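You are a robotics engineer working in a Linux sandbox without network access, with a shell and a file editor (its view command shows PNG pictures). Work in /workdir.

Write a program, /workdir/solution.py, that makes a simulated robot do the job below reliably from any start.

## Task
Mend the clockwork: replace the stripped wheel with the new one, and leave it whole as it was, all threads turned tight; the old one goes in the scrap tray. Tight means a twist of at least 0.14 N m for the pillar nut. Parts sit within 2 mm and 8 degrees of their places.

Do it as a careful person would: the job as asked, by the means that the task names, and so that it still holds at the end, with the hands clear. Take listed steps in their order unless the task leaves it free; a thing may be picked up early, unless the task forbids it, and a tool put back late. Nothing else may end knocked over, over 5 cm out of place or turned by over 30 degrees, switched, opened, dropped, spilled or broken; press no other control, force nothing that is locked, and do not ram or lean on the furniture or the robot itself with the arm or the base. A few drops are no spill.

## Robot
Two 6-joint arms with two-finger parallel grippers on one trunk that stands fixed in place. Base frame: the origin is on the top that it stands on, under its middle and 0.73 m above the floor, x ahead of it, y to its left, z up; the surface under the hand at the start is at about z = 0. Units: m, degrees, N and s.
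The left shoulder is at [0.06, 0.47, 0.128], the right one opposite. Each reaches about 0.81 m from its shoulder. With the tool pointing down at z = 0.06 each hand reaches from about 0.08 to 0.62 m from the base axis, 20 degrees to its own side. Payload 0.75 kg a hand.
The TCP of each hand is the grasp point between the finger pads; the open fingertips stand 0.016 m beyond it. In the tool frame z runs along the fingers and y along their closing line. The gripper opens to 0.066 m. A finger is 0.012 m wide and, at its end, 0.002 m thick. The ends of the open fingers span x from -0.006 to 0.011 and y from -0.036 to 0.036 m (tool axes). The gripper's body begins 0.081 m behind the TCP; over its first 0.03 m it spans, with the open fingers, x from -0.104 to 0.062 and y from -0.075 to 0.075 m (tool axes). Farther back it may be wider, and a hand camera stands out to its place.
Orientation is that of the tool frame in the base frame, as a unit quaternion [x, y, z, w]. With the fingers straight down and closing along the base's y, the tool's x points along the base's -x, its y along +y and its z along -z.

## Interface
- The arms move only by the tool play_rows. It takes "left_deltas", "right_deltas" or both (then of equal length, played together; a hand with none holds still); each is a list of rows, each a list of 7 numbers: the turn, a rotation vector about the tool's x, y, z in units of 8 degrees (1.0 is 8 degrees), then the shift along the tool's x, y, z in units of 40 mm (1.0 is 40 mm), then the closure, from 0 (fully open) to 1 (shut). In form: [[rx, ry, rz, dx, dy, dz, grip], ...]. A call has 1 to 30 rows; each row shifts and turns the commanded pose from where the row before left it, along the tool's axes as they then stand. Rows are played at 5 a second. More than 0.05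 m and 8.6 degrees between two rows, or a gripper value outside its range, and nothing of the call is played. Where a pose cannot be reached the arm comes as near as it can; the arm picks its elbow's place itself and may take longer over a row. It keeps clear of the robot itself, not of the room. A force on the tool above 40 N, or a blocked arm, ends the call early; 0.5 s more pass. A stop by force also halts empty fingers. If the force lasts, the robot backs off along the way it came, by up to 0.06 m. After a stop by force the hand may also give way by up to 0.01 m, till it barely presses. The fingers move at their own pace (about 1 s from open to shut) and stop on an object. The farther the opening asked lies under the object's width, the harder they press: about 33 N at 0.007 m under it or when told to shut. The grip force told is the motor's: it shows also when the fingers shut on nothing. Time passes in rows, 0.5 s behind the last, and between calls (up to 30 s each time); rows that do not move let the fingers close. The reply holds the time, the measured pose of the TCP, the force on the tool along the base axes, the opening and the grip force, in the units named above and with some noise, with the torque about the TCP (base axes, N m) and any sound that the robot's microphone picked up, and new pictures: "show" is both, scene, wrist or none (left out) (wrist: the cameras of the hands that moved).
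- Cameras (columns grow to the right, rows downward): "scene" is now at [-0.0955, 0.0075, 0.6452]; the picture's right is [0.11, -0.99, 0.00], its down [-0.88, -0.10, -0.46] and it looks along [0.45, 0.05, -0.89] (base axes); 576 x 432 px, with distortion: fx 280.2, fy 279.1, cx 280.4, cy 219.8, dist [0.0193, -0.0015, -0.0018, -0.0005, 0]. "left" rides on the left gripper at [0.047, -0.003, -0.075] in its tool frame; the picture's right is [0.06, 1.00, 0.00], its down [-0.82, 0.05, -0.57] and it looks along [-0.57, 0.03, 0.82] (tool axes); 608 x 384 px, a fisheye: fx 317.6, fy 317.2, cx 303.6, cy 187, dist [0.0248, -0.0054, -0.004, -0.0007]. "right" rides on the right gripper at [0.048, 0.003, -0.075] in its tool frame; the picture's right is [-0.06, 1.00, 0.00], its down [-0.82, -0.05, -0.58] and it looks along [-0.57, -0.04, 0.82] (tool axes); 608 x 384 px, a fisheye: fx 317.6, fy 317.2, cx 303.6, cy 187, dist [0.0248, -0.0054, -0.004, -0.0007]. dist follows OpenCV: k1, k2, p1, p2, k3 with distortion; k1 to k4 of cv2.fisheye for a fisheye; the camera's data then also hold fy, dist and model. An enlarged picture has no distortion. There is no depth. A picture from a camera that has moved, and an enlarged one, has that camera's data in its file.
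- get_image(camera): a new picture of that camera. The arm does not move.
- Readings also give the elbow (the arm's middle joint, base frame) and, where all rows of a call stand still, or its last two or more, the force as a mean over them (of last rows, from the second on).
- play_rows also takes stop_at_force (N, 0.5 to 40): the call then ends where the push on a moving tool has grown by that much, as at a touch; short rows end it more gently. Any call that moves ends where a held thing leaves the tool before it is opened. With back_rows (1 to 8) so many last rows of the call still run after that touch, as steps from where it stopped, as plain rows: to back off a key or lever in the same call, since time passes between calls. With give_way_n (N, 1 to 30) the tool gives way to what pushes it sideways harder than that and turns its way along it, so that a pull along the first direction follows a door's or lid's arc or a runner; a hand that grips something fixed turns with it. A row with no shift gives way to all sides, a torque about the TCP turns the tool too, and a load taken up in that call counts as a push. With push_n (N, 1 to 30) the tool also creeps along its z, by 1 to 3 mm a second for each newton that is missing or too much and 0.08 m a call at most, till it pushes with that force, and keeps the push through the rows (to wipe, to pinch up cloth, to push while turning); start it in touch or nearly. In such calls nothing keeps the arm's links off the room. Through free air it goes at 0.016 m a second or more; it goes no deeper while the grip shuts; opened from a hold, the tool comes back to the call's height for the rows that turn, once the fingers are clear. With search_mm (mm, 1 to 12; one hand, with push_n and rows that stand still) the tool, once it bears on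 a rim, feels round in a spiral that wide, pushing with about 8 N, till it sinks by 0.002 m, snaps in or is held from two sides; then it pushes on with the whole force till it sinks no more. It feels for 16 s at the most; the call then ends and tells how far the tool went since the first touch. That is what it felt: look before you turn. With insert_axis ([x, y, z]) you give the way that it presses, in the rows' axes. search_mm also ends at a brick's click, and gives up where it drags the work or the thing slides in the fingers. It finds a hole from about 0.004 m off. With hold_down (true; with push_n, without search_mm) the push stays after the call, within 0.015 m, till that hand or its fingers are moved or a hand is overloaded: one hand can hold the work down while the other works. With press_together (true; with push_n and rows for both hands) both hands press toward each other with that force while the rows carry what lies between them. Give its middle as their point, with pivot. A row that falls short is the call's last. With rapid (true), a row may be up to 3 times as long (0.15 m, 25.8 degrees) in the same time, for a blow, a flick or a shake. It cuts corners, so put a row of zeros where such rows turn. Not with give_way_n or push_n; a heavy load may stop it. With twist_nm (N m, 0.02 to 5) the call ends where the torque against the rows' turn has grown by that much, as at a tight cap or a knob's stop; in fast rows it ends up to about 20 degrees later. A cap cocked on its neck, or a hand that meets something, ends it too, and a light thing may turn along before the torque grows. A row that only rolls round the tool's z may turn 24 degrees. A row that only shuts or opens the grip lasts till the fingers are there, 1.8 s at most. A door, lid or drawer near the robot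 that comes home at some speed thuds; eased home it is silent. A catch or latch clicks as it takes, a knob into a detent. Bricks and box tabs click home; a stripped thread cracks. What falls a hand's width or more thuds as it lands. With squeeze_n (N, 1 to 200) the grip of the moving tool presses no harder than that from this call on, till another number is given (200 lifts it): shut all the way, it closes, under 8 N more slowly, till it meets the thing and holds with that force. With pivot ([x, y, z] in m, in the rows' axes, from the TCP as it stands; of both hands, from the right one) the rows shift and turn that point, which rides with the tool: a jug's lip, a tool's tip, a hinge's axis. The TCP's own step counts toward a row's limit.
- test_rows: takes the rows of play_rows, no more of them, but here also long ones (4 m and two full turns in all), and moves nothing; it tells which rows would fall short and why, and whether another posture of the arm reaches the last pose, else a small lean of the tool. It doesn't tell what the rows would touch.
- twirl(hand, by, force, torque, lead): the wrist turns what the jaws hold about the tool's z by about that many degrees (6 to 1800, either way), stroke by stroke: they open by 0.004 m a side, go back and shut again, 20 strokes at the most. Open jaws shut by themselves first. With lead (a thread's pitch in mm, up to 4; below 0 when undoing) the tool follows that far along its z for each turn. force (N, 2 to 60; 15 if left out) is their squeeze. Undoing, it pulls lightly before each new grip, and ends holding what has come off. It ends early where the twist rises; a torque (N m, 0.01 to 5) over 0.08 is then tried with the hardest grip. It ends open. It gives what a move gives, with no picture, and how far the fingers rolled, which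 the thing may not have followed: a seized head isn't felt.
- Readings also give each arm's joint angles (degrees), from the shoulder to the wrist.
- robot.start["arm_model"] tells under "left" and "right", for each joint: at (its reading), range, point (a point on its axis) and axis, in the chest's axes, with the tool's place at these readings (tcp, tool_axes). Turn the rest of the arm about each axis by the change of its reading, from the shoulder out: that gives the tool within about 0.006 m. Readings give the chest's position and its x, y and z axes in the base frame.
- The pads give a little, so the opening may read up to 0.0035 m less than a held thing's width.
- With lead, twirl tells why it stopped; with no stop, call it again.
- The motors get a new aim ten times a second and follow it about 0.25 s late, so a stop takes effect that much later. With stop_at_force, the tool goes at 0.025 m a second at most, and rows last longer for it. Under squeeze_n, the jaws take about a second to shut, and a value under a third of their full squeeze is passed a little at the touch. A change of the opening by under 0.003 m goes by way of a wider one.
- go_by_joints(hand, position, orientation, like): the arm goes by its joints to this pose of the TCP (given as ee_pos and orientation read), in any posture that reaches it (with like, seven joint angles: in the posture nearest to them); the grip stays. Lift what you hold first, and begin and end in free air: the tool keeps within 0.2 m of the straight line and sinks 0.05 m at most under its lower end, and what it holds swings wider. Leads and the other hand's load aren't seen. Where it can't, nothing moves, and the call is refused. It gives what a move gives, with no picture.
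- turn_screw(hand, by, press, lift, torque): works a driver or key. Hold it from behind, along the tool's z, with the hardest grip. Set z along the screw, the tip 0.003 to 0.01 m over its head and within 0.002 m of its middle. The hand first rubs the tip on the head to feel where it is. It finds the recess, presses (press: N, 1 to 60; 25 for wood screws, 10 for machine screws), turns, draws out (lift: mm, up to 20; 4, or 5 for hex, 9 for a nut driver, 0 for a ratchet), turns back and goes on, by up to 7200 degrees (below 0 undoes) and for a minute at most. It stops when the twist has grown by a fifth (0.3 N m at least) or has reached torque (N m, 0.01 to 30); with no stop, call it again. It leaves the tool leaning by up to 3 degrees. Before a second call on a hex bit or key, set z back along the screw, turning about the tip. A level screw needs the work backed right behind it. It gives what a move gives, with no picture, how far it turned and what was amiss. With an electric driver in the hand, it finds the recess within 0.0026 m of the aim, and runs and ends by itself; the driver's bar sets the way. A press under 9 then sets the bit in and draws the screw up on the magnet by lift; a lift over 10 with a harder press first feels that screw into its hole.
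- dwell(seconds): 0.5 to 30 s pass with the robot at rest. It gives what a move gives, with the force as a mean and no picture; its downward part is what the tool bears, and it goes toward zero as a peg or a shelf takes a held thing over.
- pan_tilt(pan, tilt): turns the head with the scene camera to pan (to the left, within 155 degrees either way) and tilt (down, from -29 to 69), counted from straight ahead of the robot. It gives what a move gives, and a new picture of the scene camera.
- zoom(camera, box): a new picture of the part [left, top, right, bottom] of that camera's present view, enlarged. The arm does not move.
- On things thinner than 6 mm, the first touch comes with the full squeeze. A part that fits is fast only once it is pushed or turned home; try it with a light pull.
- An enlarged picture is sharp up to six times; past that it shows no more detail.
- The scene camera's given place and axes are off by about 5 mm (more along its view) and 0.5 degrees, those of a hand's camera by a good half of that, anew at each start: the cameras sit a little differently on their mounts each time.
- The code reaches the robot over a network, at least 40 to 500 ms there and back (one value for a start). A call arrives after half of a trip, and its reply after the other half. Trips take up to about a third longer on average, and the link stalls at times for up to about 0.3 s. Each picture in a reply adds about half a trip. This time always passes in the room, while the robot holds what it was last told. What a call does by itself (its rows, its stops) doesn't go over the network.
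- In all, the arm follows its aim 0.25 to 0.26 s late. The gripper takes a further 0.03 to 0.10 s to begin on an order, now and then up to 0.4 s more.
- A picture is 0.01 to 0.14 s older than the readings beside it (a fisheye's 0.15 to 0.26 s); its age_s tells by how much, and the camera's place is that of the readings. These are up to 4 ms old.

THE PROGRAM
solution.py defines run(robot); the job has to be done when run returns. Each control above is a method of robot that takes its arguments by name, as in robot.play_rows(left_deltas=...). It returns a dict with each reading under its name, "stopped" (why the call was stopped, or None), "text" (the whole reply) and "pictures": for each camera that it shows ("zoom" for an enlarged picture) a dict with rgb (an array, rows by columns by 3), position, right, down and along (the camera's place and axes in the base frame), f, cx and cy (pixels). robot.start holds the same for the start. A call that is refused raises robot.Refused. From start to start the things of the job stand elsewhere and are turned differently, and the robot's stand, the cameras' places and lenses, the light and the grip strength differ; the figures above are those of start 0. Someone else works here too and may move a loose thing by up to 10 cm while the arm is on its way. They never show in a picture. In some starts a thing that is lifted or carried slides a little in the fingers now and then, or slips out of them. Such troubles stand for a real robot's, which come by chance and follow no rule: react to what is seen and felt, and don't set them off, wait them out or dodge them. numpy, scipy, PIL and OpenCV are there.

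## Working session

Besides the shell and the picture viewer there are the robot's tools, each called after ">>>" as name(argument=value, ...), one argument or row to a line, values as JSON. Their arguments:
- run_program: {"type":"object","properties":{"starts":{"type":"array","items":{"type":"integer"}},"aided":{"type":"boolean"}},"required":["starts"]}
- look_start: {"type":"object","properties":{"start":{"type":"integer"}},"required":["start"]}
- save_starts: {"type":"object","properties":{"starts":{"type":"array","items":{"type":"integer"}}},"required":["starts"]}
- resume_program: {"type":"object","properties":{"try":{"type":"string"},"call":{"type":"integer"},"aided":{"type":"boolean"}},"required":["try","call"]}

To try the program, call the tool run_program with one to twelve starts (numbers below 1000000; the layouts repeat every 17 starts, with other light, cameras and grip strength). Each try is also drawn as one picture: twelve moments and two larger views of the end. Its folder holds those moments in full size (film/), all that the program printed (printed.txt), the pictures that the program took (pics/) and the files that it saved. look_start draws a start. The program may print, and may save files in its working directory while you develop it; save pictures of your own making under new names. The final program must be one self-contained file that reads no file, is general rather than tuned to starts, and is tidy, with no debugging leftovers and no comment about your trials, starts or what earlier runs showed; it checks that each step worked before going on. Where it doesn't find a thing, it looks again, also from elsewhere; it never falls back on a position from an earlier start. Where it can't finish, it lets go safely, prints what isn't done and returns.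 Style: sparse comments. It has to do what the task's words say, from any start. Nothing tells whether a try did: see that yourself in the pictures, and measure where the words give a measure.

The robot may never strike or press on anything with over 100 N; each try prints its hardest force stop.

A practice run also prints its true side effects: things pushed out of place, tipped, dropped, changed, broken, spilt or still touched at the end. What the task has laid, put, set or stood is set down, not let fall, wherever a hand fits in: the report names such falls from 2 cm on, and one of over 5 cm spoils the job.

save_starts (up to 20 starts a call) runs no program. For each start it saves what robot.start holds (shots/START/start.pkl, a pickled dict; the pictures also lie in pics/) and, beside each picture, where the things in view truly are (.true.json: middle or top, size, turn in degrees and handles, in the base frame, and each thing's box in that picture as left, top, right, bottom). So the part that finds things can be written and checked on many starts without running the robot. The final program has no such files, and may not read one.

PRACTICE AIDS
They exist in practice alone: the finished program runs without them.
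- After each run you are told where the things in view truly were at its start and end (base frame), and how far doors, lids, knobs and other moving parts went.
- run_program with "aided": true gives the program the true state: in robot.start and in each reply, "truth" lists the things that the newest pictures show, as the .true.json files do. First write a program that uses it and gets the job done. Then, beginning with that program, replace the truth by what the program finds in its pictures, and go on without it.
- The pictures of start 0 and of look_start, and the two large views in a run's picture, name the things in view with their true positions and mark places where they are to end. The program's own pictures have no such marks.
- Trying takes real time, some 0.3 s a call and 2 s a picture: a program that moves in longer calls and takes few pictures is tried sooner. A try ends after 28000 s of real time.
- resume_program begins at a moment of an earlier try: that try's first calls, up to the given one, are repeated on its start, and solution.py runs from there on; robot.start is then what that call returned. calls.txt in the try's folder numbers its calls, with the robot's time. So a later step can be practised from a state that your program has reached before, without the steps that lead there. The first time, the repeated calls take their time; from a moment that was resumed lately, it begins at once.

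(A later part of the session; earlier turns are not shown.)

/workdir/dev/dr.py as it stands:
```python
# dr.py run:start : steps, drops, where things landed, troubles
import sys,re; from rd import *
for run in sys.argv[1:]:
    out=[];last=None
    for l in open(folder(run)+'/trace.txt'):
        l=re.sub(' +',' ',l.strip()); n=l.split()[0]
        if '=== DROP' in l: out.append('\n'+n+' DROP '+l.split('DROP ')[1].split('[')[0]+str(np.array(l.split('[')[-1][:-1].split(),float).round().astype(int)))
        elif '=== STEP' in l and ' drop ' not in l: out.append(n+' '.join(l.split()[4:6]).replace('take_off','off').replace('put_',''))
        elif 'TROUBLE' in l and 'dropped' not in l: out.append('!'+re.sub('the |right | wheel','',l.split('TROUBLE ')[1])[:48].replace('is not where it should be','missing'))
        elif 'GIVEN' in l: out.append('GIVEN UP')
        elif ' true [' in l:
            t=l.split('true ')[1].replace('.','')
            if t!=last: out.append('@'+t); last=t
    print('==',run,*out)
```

```bash
cd /workdir/dev; for s in 63 58 59 60 61 65 66 67; do python3 dr.py 27:$s | sed 's/\[[0-9]*\]off far.*away near \[/[/' | cut -c1-1000; done
```

```text
== 27:63 @[ 84 -22 21] 0 [212]off bridge 
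[231] DROP bridge [ -8 -40  77] @[163 26 57] 1 [258]take bridge !left hand cannot get there [286]take bridge !left hand cannot get there [311]take bridge !left hand cannot get there [345]take bridge !left hand cannot get there [366]take bridge !left hand cannot get there [388]take bridge !left hand cannot get there [409]take bridge !left hand cannot get there [430]take bridge !left hand cannot get there [454]take bridge !left hand cannot get there [475]take bridge !left hand cannot get there [499]take bridge !left hand cannot get there [528]take bridge !left hand cannot get there [552]take bridge !left hand cannot get there [587]take bridge !left hand cannot get there [622]off anchor !frame missing
== 27:58 @[ 167 -152 21] 0 [228]off bridge [250]away bridge [265]off anchor [290]away anchor [314]off escape [336]away escape [359]off fourth [381]away fourth [403]off stripped [426]away stripped [448]back new [493]back fourth 
[512] DROP fourth wheel [-114 -237   47] @[ 54 -162 33] 25 [522]take fourth [546]away fourth [569]back fourth [611]back escape 
[633] DROP escape wheel [-118 -194  105] @[ 52 -126 29] 0 [643]take escape [666]away escape [695]back escape [744]back anchor 
[771] DROP anchor [-161 -198  103] @[ 15 -60 8] 90 [790]take anchor !anchor missing @[ 15 -50 8] 81 [840]take anchor !left hand cannot get there [882]off escape [906]away escape [930]off fourth [952]away fourth [974]off new [994]away new [1025]take anchor !anchor missing [1079]take anchor [1107]away anchor !something lies on spot [1143]away anchor !something lies on spot [1178]away anchor !something lies on spot [1213]away anchor !something lies on spot [1248]away anchor !something lies on spot [1283]away anchor !something lies on spot [1318]away anchor !something lies on spot [1353]away anchor !something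 lies on spot [1388]away anchor !something lies on spot [1423]away anchor !something lies on spot
== 27:59 @[ 74 -99 21] 0 [206]off bridge [228]away bridge 
[230] DROP bridge [  4 -46  93] @[218 -3 12] 25 [240]take bridge !bridge missing [269]take bridge [298]away bridge !stopped in row 4 (hand): held thing left tool; c @[215 -10 13] 28 [308]take bridge [336]away bridge [355]off anchor [376]away anchor [398]off escape [418]away escape 
[420] DROP escape wheel [  1 -41 103] @[193 -28 30] 60 [447]take escape [472]away escape !something is in way of hand [593]away escape !stopped in row 3 (hand): force on tool passed it [756]away escape @[ 366 -300 11] 60 [779]take escape [803]away escape @[ 342 -345 11] 60 [825]take escape [846]away escape @[ 271 -315 11] 60 [869]take escape [894]away escape [924]off fourth [948]away fourth [975]off stripped [999]away stripped [1020]back new [1062]back fourth [1101]back escape [1146]back anchor [1193]back bridge 
[1217] DROP bridge [ 40 -42  86] @[214 -43 20] 49 [1230]take bridge [1259]away bridge [1275]check_train bridge [1287]back bridge [1334]back near [1478]back far
== 27:60 @[ 9 -192 21] 0 [219]off bridge [238]away bridge [254]off anchor 
[272] DROP anchor [  1 -56  58] @[ 101 -116 8] 90 [286]take anchor [312]away anchor @[ 190 -261 8] 90 [330]take anchor [353]away anchor @[ 323 -424 8] 81 [371]take anchor [393]away anchor @[ 186 -246 8] 90 [415]take anchor !anchor missing [440]take anchor [465]away anchor @[ 354 -422 8] 80 [484]take anchor [511]away anchor @[ 182 -253 8] 80 [531]take anchor [556]away anchor @[ 341 -412 8] 80 [576]take anchor !anchor missing @[ 339 -412 8] 80 [609]take anchor [633]away anchor @[ 179 -246 8] 90 [658]take anchor [684]away anchor @[ 359 -463 8] 83 [708]take anchor !something is in way of hand @[ 360 -463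 8] 83 [737]take anchor !anchor missing @[ 358 -465 8] 83 [773]take anchor !anchor missing @[ 362 -472 8] 80 [810]take anchor [836]away anchor @[ 180 -250 8] 90 [858]take anchor [881]away anchor @[ 348 -424 8] 90 [903]take anchor !anchor missing [927]take anchor !anchor missing [962]take anchor !anchor missing @[ 346 -423 8] 90 [997]take anchor !anchor missing @[ 344 -423 8] 90 [1030]take a
== 27:61 @[ 275 -150 21] 0 [229]off bridge [251]away bridge !stopped in row 13 (hand): held thing left tool;  @[ 97 -77 21] 0 [263]take bridge [288]away bridge [304]off anchor [327]away anchor [355]off escape [374]away escape [401]off fourth 
[420] DROP fourth wheel [  8 -23  59] @[134 1 44] 26 [430]take fourth [454]away fourth [472]off stripped [497]away stripped [518]back new [556]back fourth 
[576] DROP fourth wheel [ -35 -100  110] @[ -41 -148 14] 48 [590]take fourth [614]away fourth [636]back fourth [680]back escape [733]back anchor !anchor does not sit in its place [783]back anchor [828]back bridge [871]back near [1026]back far 
[1039] DROP far nut [  37 -155   18] @[ 158 -139 5] 0 [1049]back far [1170]check_anchor anchor
== 27:65 @[ 38 -196 21] 0 [192]off bridge [210]away bridge 
[212] DROP bridge [ 113 -150   90] @[ 288 -233 8] 15 [222]off anchor [243]away anchor 
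[245] DROP anchor [  0 -67 107] @[ 75 -162 8] 90 [256]take anchor [280]away anchor @[ 336 -334 8] 83 [297]take anchor [319]away anchor @[ 338 -321 8] 90 [337]take anchor [358]away anchor @[ 390 -370 8] 81 [376]take anchor !left hand cannot get there [388]take anchor !left hand cannot get there [396]take anchor !left hand cannot get there [404]take anchor !left hand cannot get there [440]off escape [461]away escape [483]off fourth [503]away fourth [525]off stripped [546]away stripped [567]take anchor !anchor missing [615]take anchor !anchor missing [645]take anchor !anchor missing [696]take anchor !anchor missing [731]take anchor !anchor missing [792]take anchor !anchor missing [823]take anchor !anchor missing [867]take anchor !anchor missing [888]take anchor !anchor missing [905]take anchor !anchor missing
== 27:66 @[ 142 -199 21] 0 [252]off bridge [272]away bridge [286]off anchor [305]away anchor [324]off escape 
[341] DROP escape wheel [  0 -41  57] @[ 82 -173 11] 60 [357]take escape [381]away escape [405]off fourth [426]away fourth 
[428] DROP fourth wheel [ -80 -117  112] @[ 26 -210 30] 123 [444]take fourth [467]away fourth @[ 177 -267 14] 49 [485]take fourth [508]away fourth [534]off stripped [557]away stripped [579]back new !new missing @[ 129 -200 17] 37 [596]take new [620]away new 
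[622] DROP new wheel [ -13 -152  103] @[ 78 -162 12] 125 [635]take new [657]away new @[ 133 -204 12] 125 [675]take new [698]away new @[ 175 -264 17] 37 [715]take new [738]away new [763]back new [802]back fourth [841]back escape [880]back anchor [925]back bridge [968]back near [1158]back far [1309]check_anchor anchor
== 27:67 @[ 35 -94 21] 0 [202]off bridge [223]away bridge [238]off anchor [257]away anchor [280]off escape [303]away escape [324]off fourth 
[342] DROP fourth wheel [  9 -23  56] @[181 -56 40] 1 [352]take fourth [376]away fourth [411]off stripped [436]away stripped [457]back new [495]back fourth 
[517] DROP fourth wheel [ 12 -29 106] @[106 -91 12] 123 [531]take fourth [556]away fourth @[ 320 -175 14] 49 [575]take fourth [598]away fourth [620]back fourth [667]back escape [707]back anchor [753]back bridge [798]back near 
[814] DROP near nut [  98 -134   17] @[ 269 -170 5] 0 [824]back near [945]back far !stopped in row 7 (hand): held thing left tool; c @[ 214 -187 5] 0 [969]back far [1133]check_anchor anchor
```

```bash
cd /workdir; wc -l src/*.py; cat src/a_core.py src/b_model.py
```

```text
  481 src/a_core.py
   71 src/b_model.py
  310 src/c_arm.py
  149 src/d_bench.py
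  139 src/e_parts.py
  752 src/f_job.py
   10 src/z_run.py
 1912 total
"""Mend the clockwork: swap the stripped wheel for the new one.

Lengths are in mm and angles in degrees. Poses are 4 x 4 matrices.
"""
from itertools import product

import cv2
import numpy as np
from scipy.spatial.transform import Rotation


# ---------------------------------------------------------------- geometry

X, Y, Z = np.eye(3)


def shift(x=0.0, y=0.0, z=0.0):
    T = np.eye(4)
    T[:3, 3] = x, y, z
    return T


def turn(axis, degrees=1.0):
    T = np.eye(4)
    T[:3, :3] = Rotation.from_rotvec(np.asarray(axis, float) * degrees, degrees=True).as_matrix()
    return T


def inv(T):
    return np.linalg.inv(T)


def carry(T, points):
    return np.asarray(points, float) @ T[:3, :3].T + T[:3, 3]


def unit(v):
    return v / np.maximum(np.linalg.norm(v, axis=-1, keepdims=True), 1e-9)


def norm(v):
    return float(np.linalg.norm(v))


def wrap(degrees, period=360.0):
    return (degrees + period / 2) % period - period / 2


def heading(v):
    return float(np.degrees(np.arctan2(v[1], v[0])))


def tilt_of(T):
    return float(np.degrees(np.arccos(np.clip(T[2, 2], -1, 1))))


def swing(a, b):
    """The shortest turn that takes direction a to direction b."""
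    axis = np.cross(a, b)
    return turn(unit(axis), np.degrees(np.arctan2(norm(axis), np.dot(a, b))))


def moved(T, step):
    """T shifted by step[:3] and turned by step[3:] about its own origin, in outer axes."""
    out = turn(step[3:]) @ T
    out[:3, 3] = T[:3, 3] + step[:3]
    return out


def step_between(A, B):
    spin = Rotation.from_matrix(B[:3, :3] @ A[:3, :3].T).as_rotvec(degrees=True)
    return np.r_[B[:3, 3] - A[:3, 3], spin]


def upright(T, z=0.0):
    return shift(*T[:2, 3], z) @ turn(Z, heading(T[:3, 0]))


def spun(T, angles):
    return [T @ turn(Z, angle) for angle in angles]


def ring(radius, count, at=(0, 0)):
    a = np.arange(count) * 2 * np.pi / count
    return np.c_[np.cos(a), np.sin(a)] * radius + at


def box(half_x, half_y, at=(0, 0)):
    return np.array([(-1, -1), (1, -1), (1, 1), (-1, 1)]) * (half_x, half_y) + at


def inside(outline, points):
    a, b = outline, np.roll(outline, -1, 0)
    x, y = points[:, :1], points[:, 1:2]
    cut = a[:, 0] + (y - a[:, 1]) * (b[:, 0] - a[:, 0]) / (b[:, 1] - a[:, 1] + 1e-12)
    return (((a[:, 1] > y) != (b[:, 1] > y)) & (x < cut)).sum(1) % 2 == 1


def lifted(points, z):
    return np.c_[points, np.full(len(points), z)]


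# ---------------------------------------------------------------- shapes and their edges

# How a shape differs from what lies beside it in a picture.
ANY, WARM, COOL, DARK, LIGHT = range(5)


def edge_rows(points, along, outward, look):
    n = len(points)
    return np.c_[points, np.broadcast_to(along, (n, 3)), np.broadcast_to(outward, (n, 3)),
                 np.broadcast_to(look, (n,))]


class Slab:
    """An outline between two heights. Counter-clockwise is a solid, clockwise a hole in one."""

    def __init__(self, outline, low, high, look=ANY, pace=1.0, hides=True, foot=True):
        self.outline = np.asarray(outline, float)
        self.low, self.high, self.look = low, high, look
        self.solid, self.foot = hides and high > low, foot and high > low
        side = np.roll(self.outline, -1, 0) - self.outline
        length = np.linalg.norm(side, axis=1)
        end = np.cumsum(length)
        way = np.arange(pace / 2, end[-1], pace) if pace else np.zeros(0)
        k = np.searchsorted(end, way)
        self.along = unit(side)[k]
        self.points = self.outline[k] + self.along * (way - end[k] + length[k])[:, None]
        self.outward = self.along[:, ::-1] * (1, -1)

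    def edges(self, eye):
        wall = ((eye[:2] - self.points) * self.outward).sum(1) > 0
        wall &= self.high > self.low
        near, far = (self.high, self.low) if eye[2] > self.low else (self.low, self.high)
        along, outward = lifted(self.along, 0), lifted(self.outward, 0)
        rim = edge_rows(lifted(self.points, near), along, outward, np.where(wall, ANY, self.look))
        foot = edge_rows(lifted(self.points, far), along, outward, self.look)
        return np.r_[rim, foot[wall & self.foot]]

    def crossing(self, points, eye):
        """Where the sight lines from the points enter and leave this shape's heights."""
        rise = eye[2] - points[:, 2] + 1e-9
        t = np.sort(np.c_[self.low - points[:, 2], self.high - points[:, 2]] / rise[:, None])
        start = 0.3 / np.linalg.norm(eye - points, axis=1)
        t0, t1 = np.maximum(t[:, 0], start), np.minimum(t[:, 1], 1)
        ray = eye[:2] - points[:, :2]
        return t1 > t0, points[:, :2] + ray * t0[:, None], points[:, :2] + ray * t1[:, None]

    def hides(self, points, eye):
        hit, a, b = self.crossing(points, eye)
        a, b = a[hit], b[hit]
        hit[hit] = inside(self.outline, (a + b) / 2) | inside(self.outline, b)
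        return hit

    def corners(self):
        return lifted(self.outline, self.low), lifted(self.outline, self.high)


class Rod(Slab):
    """An upright cylinder, or a cone if the top has another radius."""

    def __init__(self, radius, low, high, look=ANY, pace=1.0, at=(0, 0), top=None, rim=True, foot=False):
        self.at, self.radius = np.asarray(at, float), radius
        self.top = radius if top is None else top
        super().__init__(ring(self.top, 48, at), low, high, look, pace if rim else 0, foot=foot)
        self.share = np.arange(pace / 2, high - low, pace) / (high - low) if pace else np.zeros(0)

    def edges(self, eye):
        rows = [super().edges(eye)]
        to_eye = eye[:2] - self.at
        slope = (self.top - self.radius) / (self.high - self.low)
        cos = (self.radius + slope * (eye[2] - self.low)) / max(norm(to_eye), 1e-6)
        if abs(cos) < 0.9:
            for sign in (1, -1):
                a = np.radians(heading(to_eye)) + sign * np.arccos(cos)
                out = np.array([np.cos(a), np.sin(a), 0])
                low = np.r_[self.at, self.low] + out * self.radius
                span = np.r_[self.at, self.high] + out * self.top - low
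                rows.append(edge_rows(low + self.share[:, None] * span, unit(span), out, self.look))
        return np.concatenate(rows)

    def hides(self, points, eye):
        hit, a, b = self.crossing(points, eye)
        t = np.clip(((self.at - a) * (b - a)).sum(1) / (((b - a) ** 2).sum(1) + 1e-9), 0, 1)
        miss = np.linalg.norm(a + (b - a) * t[:, None] - self.at, axis=1)
        return hit & (miss < min(self.radius, self.top) - 0.02)

    def corners(self):
        return (lifted(ring(self.radius, 30, self.at), self.low),
                lifted(ring(self.top, 30, self.at), self.high))


class Disc(Rod):
    """A wheel's disc, which hides nothing that is seen through its windows."""

    def __init__(self, radius, low, high, windows):
        super().__init__(radius, low, high, pace=0)
        self.windows = windows

    def hides(self, points, eye):
        hit = super().hides(points, eye)
        _, a, b = self.crossing(points[hit], eye)
        hit[hit] = ~np.any([inside(window, a) & inside(window, b) for window in self.windows], 0)
        return hit


class Placed:
    """A shape at a pose of its own among other shapes."""

    def __init__(self, shape, T):
        self.shape, self.pose, self.back, self.solid = shape, T, inv(T), shape.solid

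    def edges(self, eye):
        rows, R = self.shape.edges(carry(self.back, eye)), self.pose[:3, :3]
        return np.c_[carry(self.pose, rows[:, :3]), rows[:, 3:6] @ R.T, rows[:, 6:9] @ R.T, rows[:, 9]]

    def hides(self, points, eye):
        return self.shape.hides(carry(self.back, points), carry(self.back, eye))


def placed(shapes, T):
    return [Placed(shape, T) for shape in shapes]


def circle(radius, z, at=(0, 0), look=DARK, pace=0.7):
    return Slab(ring(radius, 32, at), z, z, look, pace)


def visible_edges(shapes, eye):
    """Rows of point, direction, outward side and look, for the edges that the eye can see."""
    rows = np.concatenate([shape.edges(eye) for shape in shapes])
    for shape in shapes:
        if shape.solid:
            rows = rows[~shape.hides(rows[:, :3] + 0.02 * rows[:, 6:9], eye)]
    return rows


# ---------------------------------------------------------------- fitting shapes to pictures

def tones(rgb):
    """Lightness and warmth (yellow against blue) on a log scale."""
    log = np.log(rgb + 14.0)
    return log.mean(-1), (log[..., 0] + log[..., 1]) / 2 - log[..., 2]


def edge_strength(look, light, warm):
    """0 to 1 for steps in lightness and warmth, from inside a shape to outside."""
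    either = np.sqrt(light ** 2 + warm ** 2)
    step = np.select([look == WARM, look == COOL, look == DARK, look == LIGHT],
                     [-warm, warm, light, -light], either * 0.8)
    step = np.maximum(step, 0.3 * either) ** 2
    return step / (step + 0.16 ** 2)


def strength_across(slopes, nx, ny, look=ANY):
    light, warm = slopes[..., 0] * nx + slopes[..., 1] * ny, slopes[..., 2] * nx + slopes[..., 3] * ny
    square_on = (light ** 2 + warm ** 2) / ((slopes ** 2).sum(-1) + 1e-6)
    return edge_strength(look, light, warm) * square_on ** 3


def eighths(normal):
    """Which of eight ways each edge faces."""
    return np.round(np.arctan2(normal[:, 1], normal[:, 0]) * 8 / np.pi).astype(int) % 8


def thinned(pixels, pace):
    return np.unique((pixels // pace) @ (1, 10000), return_index=True)[1]


class Fit:
    def __init__(self, pose, score=0.0):
        self.pose, self.score = pose, float(score)


class Picture:
    """An enlarged picture. Poses given to its methods are in the camera's axes."""

    def __init__(self, shot):
        self.rgb = cv2.GaussianBlur(shot["rgb"].astype(np.float32), (0, 0), 0.7)
        self.f, self.centre = shot["f"], np.array([shot["cx"], shot["cy"]])
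        self.size = np.array(self.rgb.shape[1::-1])
        self.read = shift(*np.array(shot["position"]) * 1000)
        self.read[:3, :3] = Rotation.from_matrix(np.c_[shot["right"], shot["down"], shot["along"]]).as_matrix()
        self.camera = self.read
        self.covered = np.zeros(self.rgb.shape[:2], np.uint8)

    def project(self, points):
        return points[..., :2] / np.maximum(points[..., 2:], 5.0) * self.f + self.centre

    def rays(self, pixels):
        return lifted((np.reshape(pixels, (-1, 2)) - self.centre) / self.f, 1.0)

    def colours(self, pixels):
        pixels = pixels.astype(np.float32)
        return cv2.remap(self.rgb, pixels[..., 0], pixels[..., 1], cv2.INTER_LINEAR,
                         borderMode=cv2.BORDER_REPLICATE)

    def cover(self, points, margin=4):
        hull = cv2.convexHull(np.clip(self.project(points), -5000, 5000).round().astype(np.int32))
        cv2.fillConvexPoly(self.covered, hull, 1)
        cv2.polylines(self.covered, [hull], True, 1, 2 * margin)

    def cover_shapes(self, shapes, T):
        for shape in shapes:
            if isinstance(shape, Rod):
                self.cover(carry(T, np.concatenate(shape.corners())))
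            elif shape.solid:
                for face in shape.corners():
                    face = [self.project(carry(T, face)).round().astype(np.int32)]
                    cv2.fillPoly(self.covered, face, 1)
                    cv2.polylines(self.covered, face, True, 1, 8)

    def shows(self, points):
        pixels = self.project(points)
        ok = (points[:, 2] > 20) & (pixels > 2).all(1) & (pixels < self.size - 3).all(1)
        u, v = pixels[ok].round().astype(int).T
        ok[ok] = self.covered[v, u] == 0
        return ok

    def outline(self, shapes, T, whole=False):
        """The visible edge rows, their pixels and their outward normals in the picture."""
        rows = visible_edges(shapes, inv(T)[:3, 3])
        rows = rows[self.shows(carry(T, rows[:, :3])) | whole]
        pixels = self.project(carry(T, rows[:, :3]))
        along = self.project(carry(T, rows[:, :3] + 0.05 * rows[:, 3:6])) - pixels
        out = self.project(carry(T, rows[:, :3] + 0.05 * rows[:, 6:9])) - pixels
        normal = unit(along)[:, ::-1] * (1, -1)
        return rows, pixels, normal * np.where((normal * out).sum(1) < 0, -1, 1)[:, None]

    def steps_near(self, pixels, normal, look, reach):
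        """Offsets along the normals of the colour steps within reach, and their strengths."""
        way = np.arange(-reach - 3, reach + 4.0)
        line = pixels[:, None] + way[None, :, None] * normal[:, None]
        side = (normal[:, ::-1] * (1, -1))[:, None]
        rgb = sum(self.colours(line + k * side) for k in (-1.3, 0, 1.3)) / 3
        slope = np.linalg.norm(rgb[:, 3:-1] - rgb[:, 1:-3], axis=2)
        a, b, c = slope[:, :-2], slope[:, 1:-1], slope[:, 2:]
        offset = way[3:-3] + np.clip((c - a) / (2 * (2 * b - a - c) + 1e-6), -0.5, 0.5)
        light, warm = (t[:, 5:-1] - t[:, 1:-5] for t in tones(rgb))
        strength = edge_strength(look[:, None], light, warm) * ((b >= a) & (b > c) & (b > 3.0))
        best = np.argsort(-strength, axis=1)[:, :5]
        return np.take_along_axis(offset, best, 1), np.take_along_axis(strength, best, 1)

    def slopes(self, blur):
        light, warm = (cv2.GaussianBlur(t, (0, 0), blur) for t in tones(self.rgb))
        slopes = np.dstack([*np.gradient(light)[::-1], *np.gradient(warm)[::-1]]) * 2 * blur
        slopes[self.covered > 0] = 0
        return slopes

    def search(self, shapes, poses, reach, keep, blur, up):
        """The best few of the poses, each slid square to up by at most reach pixels."""
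        pad = int(reach) + 2
        slopes = np.pad(self.slopes(blur), ((pad, pad), (pad, pad), (0, 0)))
        pace = max(2, int(1.5 * blur))
        way = np.arange(-(int(reach) // pace), int(reach) // pace + 1) * pace
        du, dv = (g.ravel() for g in np.meshgrid(way, way))
        found = []
        for T in poses:
            rows, pixels, normal = self.outline(shapes, T)
            if len(rows) < 10:
                continue
            pick = np.linspace(0, len(rows) - 1, min(len(rows), 220)).astype(int)
            u, v = (pixels[pick].round().astype(int) + pad).T
            nx, ny = normal[pick, :1].astype(np.float32), normal[pick, 1:].astype(np.float32)
            score = strength_across(slopes[v[:, None] + dv, u[:, None] + du], nx, ny, rows[pick, 9:10]).mean(0)
            for _ in range(keep):
                k = int(score.argmax())
                middle = carry(T, rows[:, :3]).mean(0)
                ray = self.rays(self.project(middle) + (du[k], dv[k]))[0]
                found.append((score[k], shift(*ray * (middle @ up) / (ray @ up) - middle) @ T))
                score[np.hypot(du - du[k], dv - dv[k]) < 3 * pace] = 0
        return [T for _, T in sorted(found, key=lambda f: -f[0])[:keep]]

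    def fit(self, shapes, T, spread, reach=8, expected=None, axes=None):
        """Refine pose T. spread is how far it may lie from the expected pose, along and about axes."""
        expected = T if expected is None else expected
        axes = expected[:3, :3] if axes is None else axes
        spread = np.repeat(spread, 6 // len(spread))
        belief = np.kron(np.eye(2), axes.T) / spread[:, None]
        belief = belief.T @ belief
        fit = Fit(T)
        while True:
            rows, pixels, normal = self.outline(shapes, T)
            if len(rows) < 10:
                return fit
            offset, strength = self.steps_near(pixels, normal, rows[:, 9], int(np.ceil(reach)) + 1)
            width = max(reach / 2, 0.8)
            for _ in range(5):
                points = carry(T, rows[:, :3])
                miss = offset - ((self.project(points) - pixels) * normal).sum(1)[:, None]
                match = strength * np.exp(-0.5 * (miss / width) ** 2)
                share = match ** 2 / ((match ** 2).sum(1, keepdims=True) + 0.03)
                pull = np.c_[normal, -(normal * points[:, :2]).sum(1) / points[:, 2]] * self.f / points[:, 2:]
                J = np.c_[pull, np.radians(np.cross(points - T[:3, 3], pull))] / (2 * width)
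                H = J.T @ (J * share.sum(1)[:, None]) + belief
                push = J.T @ (share * miss).sum(1) / (2 * width) + belief @ step_between(T, expected)
                T = moved(T, np.linalg.solve(H, push))
            if width <= 0.8:
                match = (strength * np.exp(-0.5 * (miss / 1.2) ** 2)).max(1)
                return Fit(T, match.sum() / (len(match) + 15))
            reach /= 2

    def find(self, shapes, poses, spread, reach, keep=3, blur=2.0, axes=None):
        starts = self.search(shapes, poses, reach, keep, blur, Z if axes is None else axes[:, 2])
        fits = [self.fit(shapes, T, spread, 4 * blur, axes=axes) for T in starts]
        return max(fits, key=lambda f: f.score, default=Fit(poses[0]))

    def locate(self, shapes, poses, spread, reach, keep=3, blur=2.0, camera=None):
        """Like find, but in the axes that the camera's pose is given in, with reach in mm."""
        camera = self.camera if camera is None else camera
        back = inv(camera)
        reach = reach * self.f / norm((back @ poses[0])[:3, 3])
        fit = self.find(shapes, [back @ T for T in poses], spread, reach, keep, blur, back[:3, :3])
        fit.pose = camera @ fit.pose
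        return fit

    def edge_maps(self, known, scale):
        """Maps of the edges that face each of eight ways, without those of the known shapes."""
        slopes, maps = 3.5 * self.slopes(1.0), []
        _, pixels, normal = self.outline(known, inv(self.camera))
        for way in ring(1, 16)[:8].astype(np.float32):
            steep = np.hypot(slopes[..., :2] @ way, slopes[..., 2:] @ way)
            across = cv2.line(np.zeros((5, 5), np.uint8), *np.round(2 + 2 * np.array([way, -way])).astype(int), 1)
            maps.append(strength_across(slopes, *way) * (steep >= cv2.dilate(steep, across)))
            for pixel in pixels[np.abs(normal @ way) > 0.8].round().astype(int):
                cv2.circle(maps[-1], pixel, round(1.3 * scale), 0, -1)
        return (255 * np.array(maps)).astype(np.uint8)

    def attitudes(self, part, middle, cell):
        """Each attitude of a part at this point, with the cells and ways of its edges."""
        ray, centre = unit(middle), self.project(middle)
        for tilt in range(0, 181, 12):
            for spin in np.arange(0, part.period, 12 / max(np.sin(np.radians(tilt)), 0.01)):
                T = shift(*middle) @ swing(Z, ray) @ turn(X, tilt) @ turn(Z, spin) @ shift(*-part.middle)
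                _, pixels, normal = self.outline(part.shapes, T, whole=True)
                pick = thinned(pixels, cell)
                for roll in range(0, 360, 12):
                    R = turn(Z, roll)[:2, :2]
                    cells = np.round((pixels[pick] - centre) @ R.T / cell).astype(int)
                    yield turn(ray, roll) @ T, cells, eighths(normal[pick] @ R.T)

    def hunt(self, part, near, reach, known):
        """Find a part within reach of a point. It may lie anyhow, but resting attitudes count more."""
        middle = carry(inv(self.camera), near)
        scale = self.f / middle[2]
        cell, pad = max(2, round(scale * part.radius / 11)), 20
        maps = self.edge_maps(known, scale)
        fine, wide = (np.array([cv2.dilate(m, np.ones((k, k))) for m in maps]) for k in (3, 3 * cell // 2 | 1))
        coarse = np.array([cv2.blur(m, (cell | 1,) * 2)[::cell, ::cell] for m in wide])
        windows = np.lib.stride_tricks.sliding_window_view(
            np.pad(coarse, ((0, 0), (pad, pad), (pad, pad))), coarse.shape[1:], axis=(1, 2))
        places = self.rays(np.dstack(np.indices(coarse.shape[1:])[::-1]) * cell) * middle[2]
        in_reach = np.linalg.norm(places - middle, axis=1) < reach
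        found = []
        for T, cells, ways in self.attitudes(part, middle, cell):
            u, v = np.clip(cells + pad, 0, 2 * pad).T
            score = windows[ways, v, u].sum(0, dtype=np.uint16).ravel() * in_reach
            found.append((score.max() / (len(ways) + 10), places[score.argmax()], T))
        starts = []
        for _, at, T in sorted(found, key=lambda f: -f[0])[:1500]:
            turns = [norm(step_between(T, U)[3:]) for spot, U in starts if norm(at - spot) < part.radius / 2]
            if len(turns) < 16 and min(turns, default=180) > 20:
                starts.append((at, T))
            if len(starts) == 48:
                break
        fits = []
        for at, T in starts:
            axes = swing(Z, unit(at))[:3, :3]
            T = self.fit(part.shapes, shift(*at - middle) @ T, (5, 5, 12, 10, 10, 10), 1.5 * cell, axes=axes).pose
            for pose, play, worth in (self.camera @ T, 5, 1.0), (part.at_rest(self.camera @ T), 1, 1.1):
                T = inv(self.camera) @ part.above_ground(pose, self.camera[:3, 3])
                T = self.fit(part.shapes, T, (5, 5, 1.5, play, play, play), 1.5 * cell, axes=axes).pose
                fits.append(Fit(self.camera @ T, worth * self.match(part, T, fine, scale)))
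        return fits

    def match(self, part, T, maps, scale):
        """The share of the part's outline that lies on the edges of the maps."""
        _, pixels, normal = self.outline(part.shapes, T, whole=True)
        pick = thinned(pixels, scale)
        u, v = np.clip(pixels[pick].round(), 0, self.size - 1).astype(int).T
        return maps[eighths(normal[pick]), v, u].sum() / 255 / (len(pick) + 15)


# ---------------------------------------------------------------- what the things look like

# The frame's origin is on the table under the middle of its plate, with y toward the barrel.
PLATE_TOP, BUSH_TOP, BRIDGE_LOW, BRIDGE_TOP, THREAD_TOP, STUD_TOP = 19.2, 29.1, 55.4, 58.4, 63.3, 69.2
PITCH = 0.8
PILLARS = [(-26.15, -1.8), (8.0, -76.15)]
BUSHES = [(0.0, 0.2), (9.4, -20.9), (0.7, -39.0), (2.95, -58.05)]
BARREL_BRIDGE = [(-37.3, 42.1), (-36.8, 33.3), (10.0, 19.9), (14.7, 24.5), (7.9, 46.4), (32.6, 73.1),
                 (24.3, 82.2), (-13.8, 56.2)]
FRAME = [Slab(box(38, 87), 16, 19, WARM, 2.0),
         Slab(box(43.9, 108.8), 0, 5.2, DARK, 4.0),
         Slab(BARREL_BRIDGE, 37.7, 40.7, ANY, 2.5),
         Rod(9.95, 40.7, 43.1, COOL, 2.0, (-3.1, 52.3)),
         *[circle(3.55, 41.75, at, COOL, 1.2) for at in [(-32.15, 37.35), (27.15, 76.3)]],
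         *[circle(3.5, 5.8, (0, y), LIGHT, 1.2) for y in (-101.2, 101.2)],
         *[Slab(box(9, 10, (x, y)), 5, 18.9, pace=0) for x in (-35, 35) for y in (-83, 83)],
         *[shape for at in BUSHES for shape in (Rod(4, 19, BUSH_TOP, ANY, 1.2, at),
                                                circle(2.55, BUSH_TOP, at, ANY))],
         *[shape for at in PILLARS for shape in (Rod(4.5, 19, BRIDGE_LOW, ANY, 1.5, at, foot=True),
                                                 Rod(2.5, BRIDGE_LOW, 67, ANY, 1.0, at, rim=False),
                                                 Rod(2.5, 67, STUD_TOP, ANY, 0.6, at, top=1.6))]]

NUT_HEIGHT = 8.8
NUT = [Rod(10.15, 0.4, NUT_HEIGHT - 0.4, ANY, 1.5, foot=True),
       *[shape for z in (0, NUT_HEIGHT) for shape in (circle(9.3, z, look=ANY, pace=1.0), circle(2.9, z, pace=0.4))]]

BRIDGE_OUTLINE = [(7.0, 6.25), (-33.0, 6.4), (-33.0, -9.6), (-8.2, -9.8), (-8.0, -42.1), (-0.8, -83.7),
                  (15.3, -83.8), (12.1, -59.9), (17.05, -20.7)]
BRIDGE = [Slab(BRIDGE_OUTLINE, 0, 3, ANY, 1.5), *[circle(1.97, 3, at, ANY) for at in BUSHES],
          *[circle(2.9, 3, at, ANY) for at in PILLARS]]


def arbor(low):
    """The shaft above a wheel, and both pivots. The origin is at the tip of the lower pivot."""
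    return [Rod(0.35, 0, 1.9, ANY, 0.5, top=1.5, rim=False), Rod(1.5, 1.9, 10, ANY, 1.5, rim=False),
            Rod(2.5, low, 35.8, ANY, 1.2, rim=False), circle(2.5, 35.8, look=ANY, pace=0.4),
            Rod(1.5, 35.8, 39.4, ANY, 0.7, rim=False), Rod(1.5, 39.4, 41.3, ANY, 0.5, top=0.35)]


def wheel(top, inner, outer, spokes):
    windows = []
    for spoke in np.radians(np.arange(spokes) * 360 / spokes - 90):
        arcs = []
        for radius, way in ((inner, -1), (5.0, 1)):
            half = np.arcsin(1.2 / radius)
            angles = spoke + np.linspace(half, 2 * np.pi / spokes - half, 12)[::way]
            arcs.append(np.c_[np.cos(angles), np.sin(angles)] * radius)
        windows.append(np.concatenate(arcs))
    return [*[Slab(window, top - 2, top, hides=False) for window in windows],
            Disc(outer, top - 2, top, windows), Rod(4, top, top + 2, ANY, 1.2), Rod(4.2, top - 5, top - 2, pace=0),
            Rod(2.5, 10, top - 5, ANY, 1.2, rim=False), *arbor(top + 2)]


THIRD_WHEEL = wheel(15.3, 15.4, 18.5, 4)
FOURTH_WHEEL = wheel(18.3, 12.4, 15.5, 3)
ESCAPE_TEETH = [carry(turn(Z, tooth + a), r * X)[:2] for tooth in range(0, 360, 18)
                for r, a in ((11.2, 0.5), (13.4, 2))]
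ESCAPE_WHEEL = [*wheel(21.3, 9.2, 11.2, 5), Slab(ESCAPE_TEETH, 19.3, 21.3, hides=False)]
ANCHOR = [Slab([(11.75, 12.55), (-14.0, 10.2), (-15.0, 5.65), (-3.0, -4.1), (2.9, -4.1), (13.7, 7.95)],
               22.4, 24.4, COOL, 1.0),
          Rod(2.5, 10, 22.4, ANY, 1.5, rim=False, foot=True), *arbor(24.4)]

BLOCK_TOP, HOLE_DEPTH = 18.0, 10.0
BLOCK_HOLES = [(x, y) for x in (-24, 24) for y in (-48, 0, 48)]
BLOCK = [Slab(box(46, 72), 0, BLOCK_TOP, WARM, 2.0, foot=False),
         *[circle(2, BLOCK_TOP, at, pace=0.5) for at in BLOCK_HOLES]]

TRAY_FLOOR = 4.0
TRAY = [Slab(box(39.7, 49.7), 1, 21, WARM, 2.0)]
```

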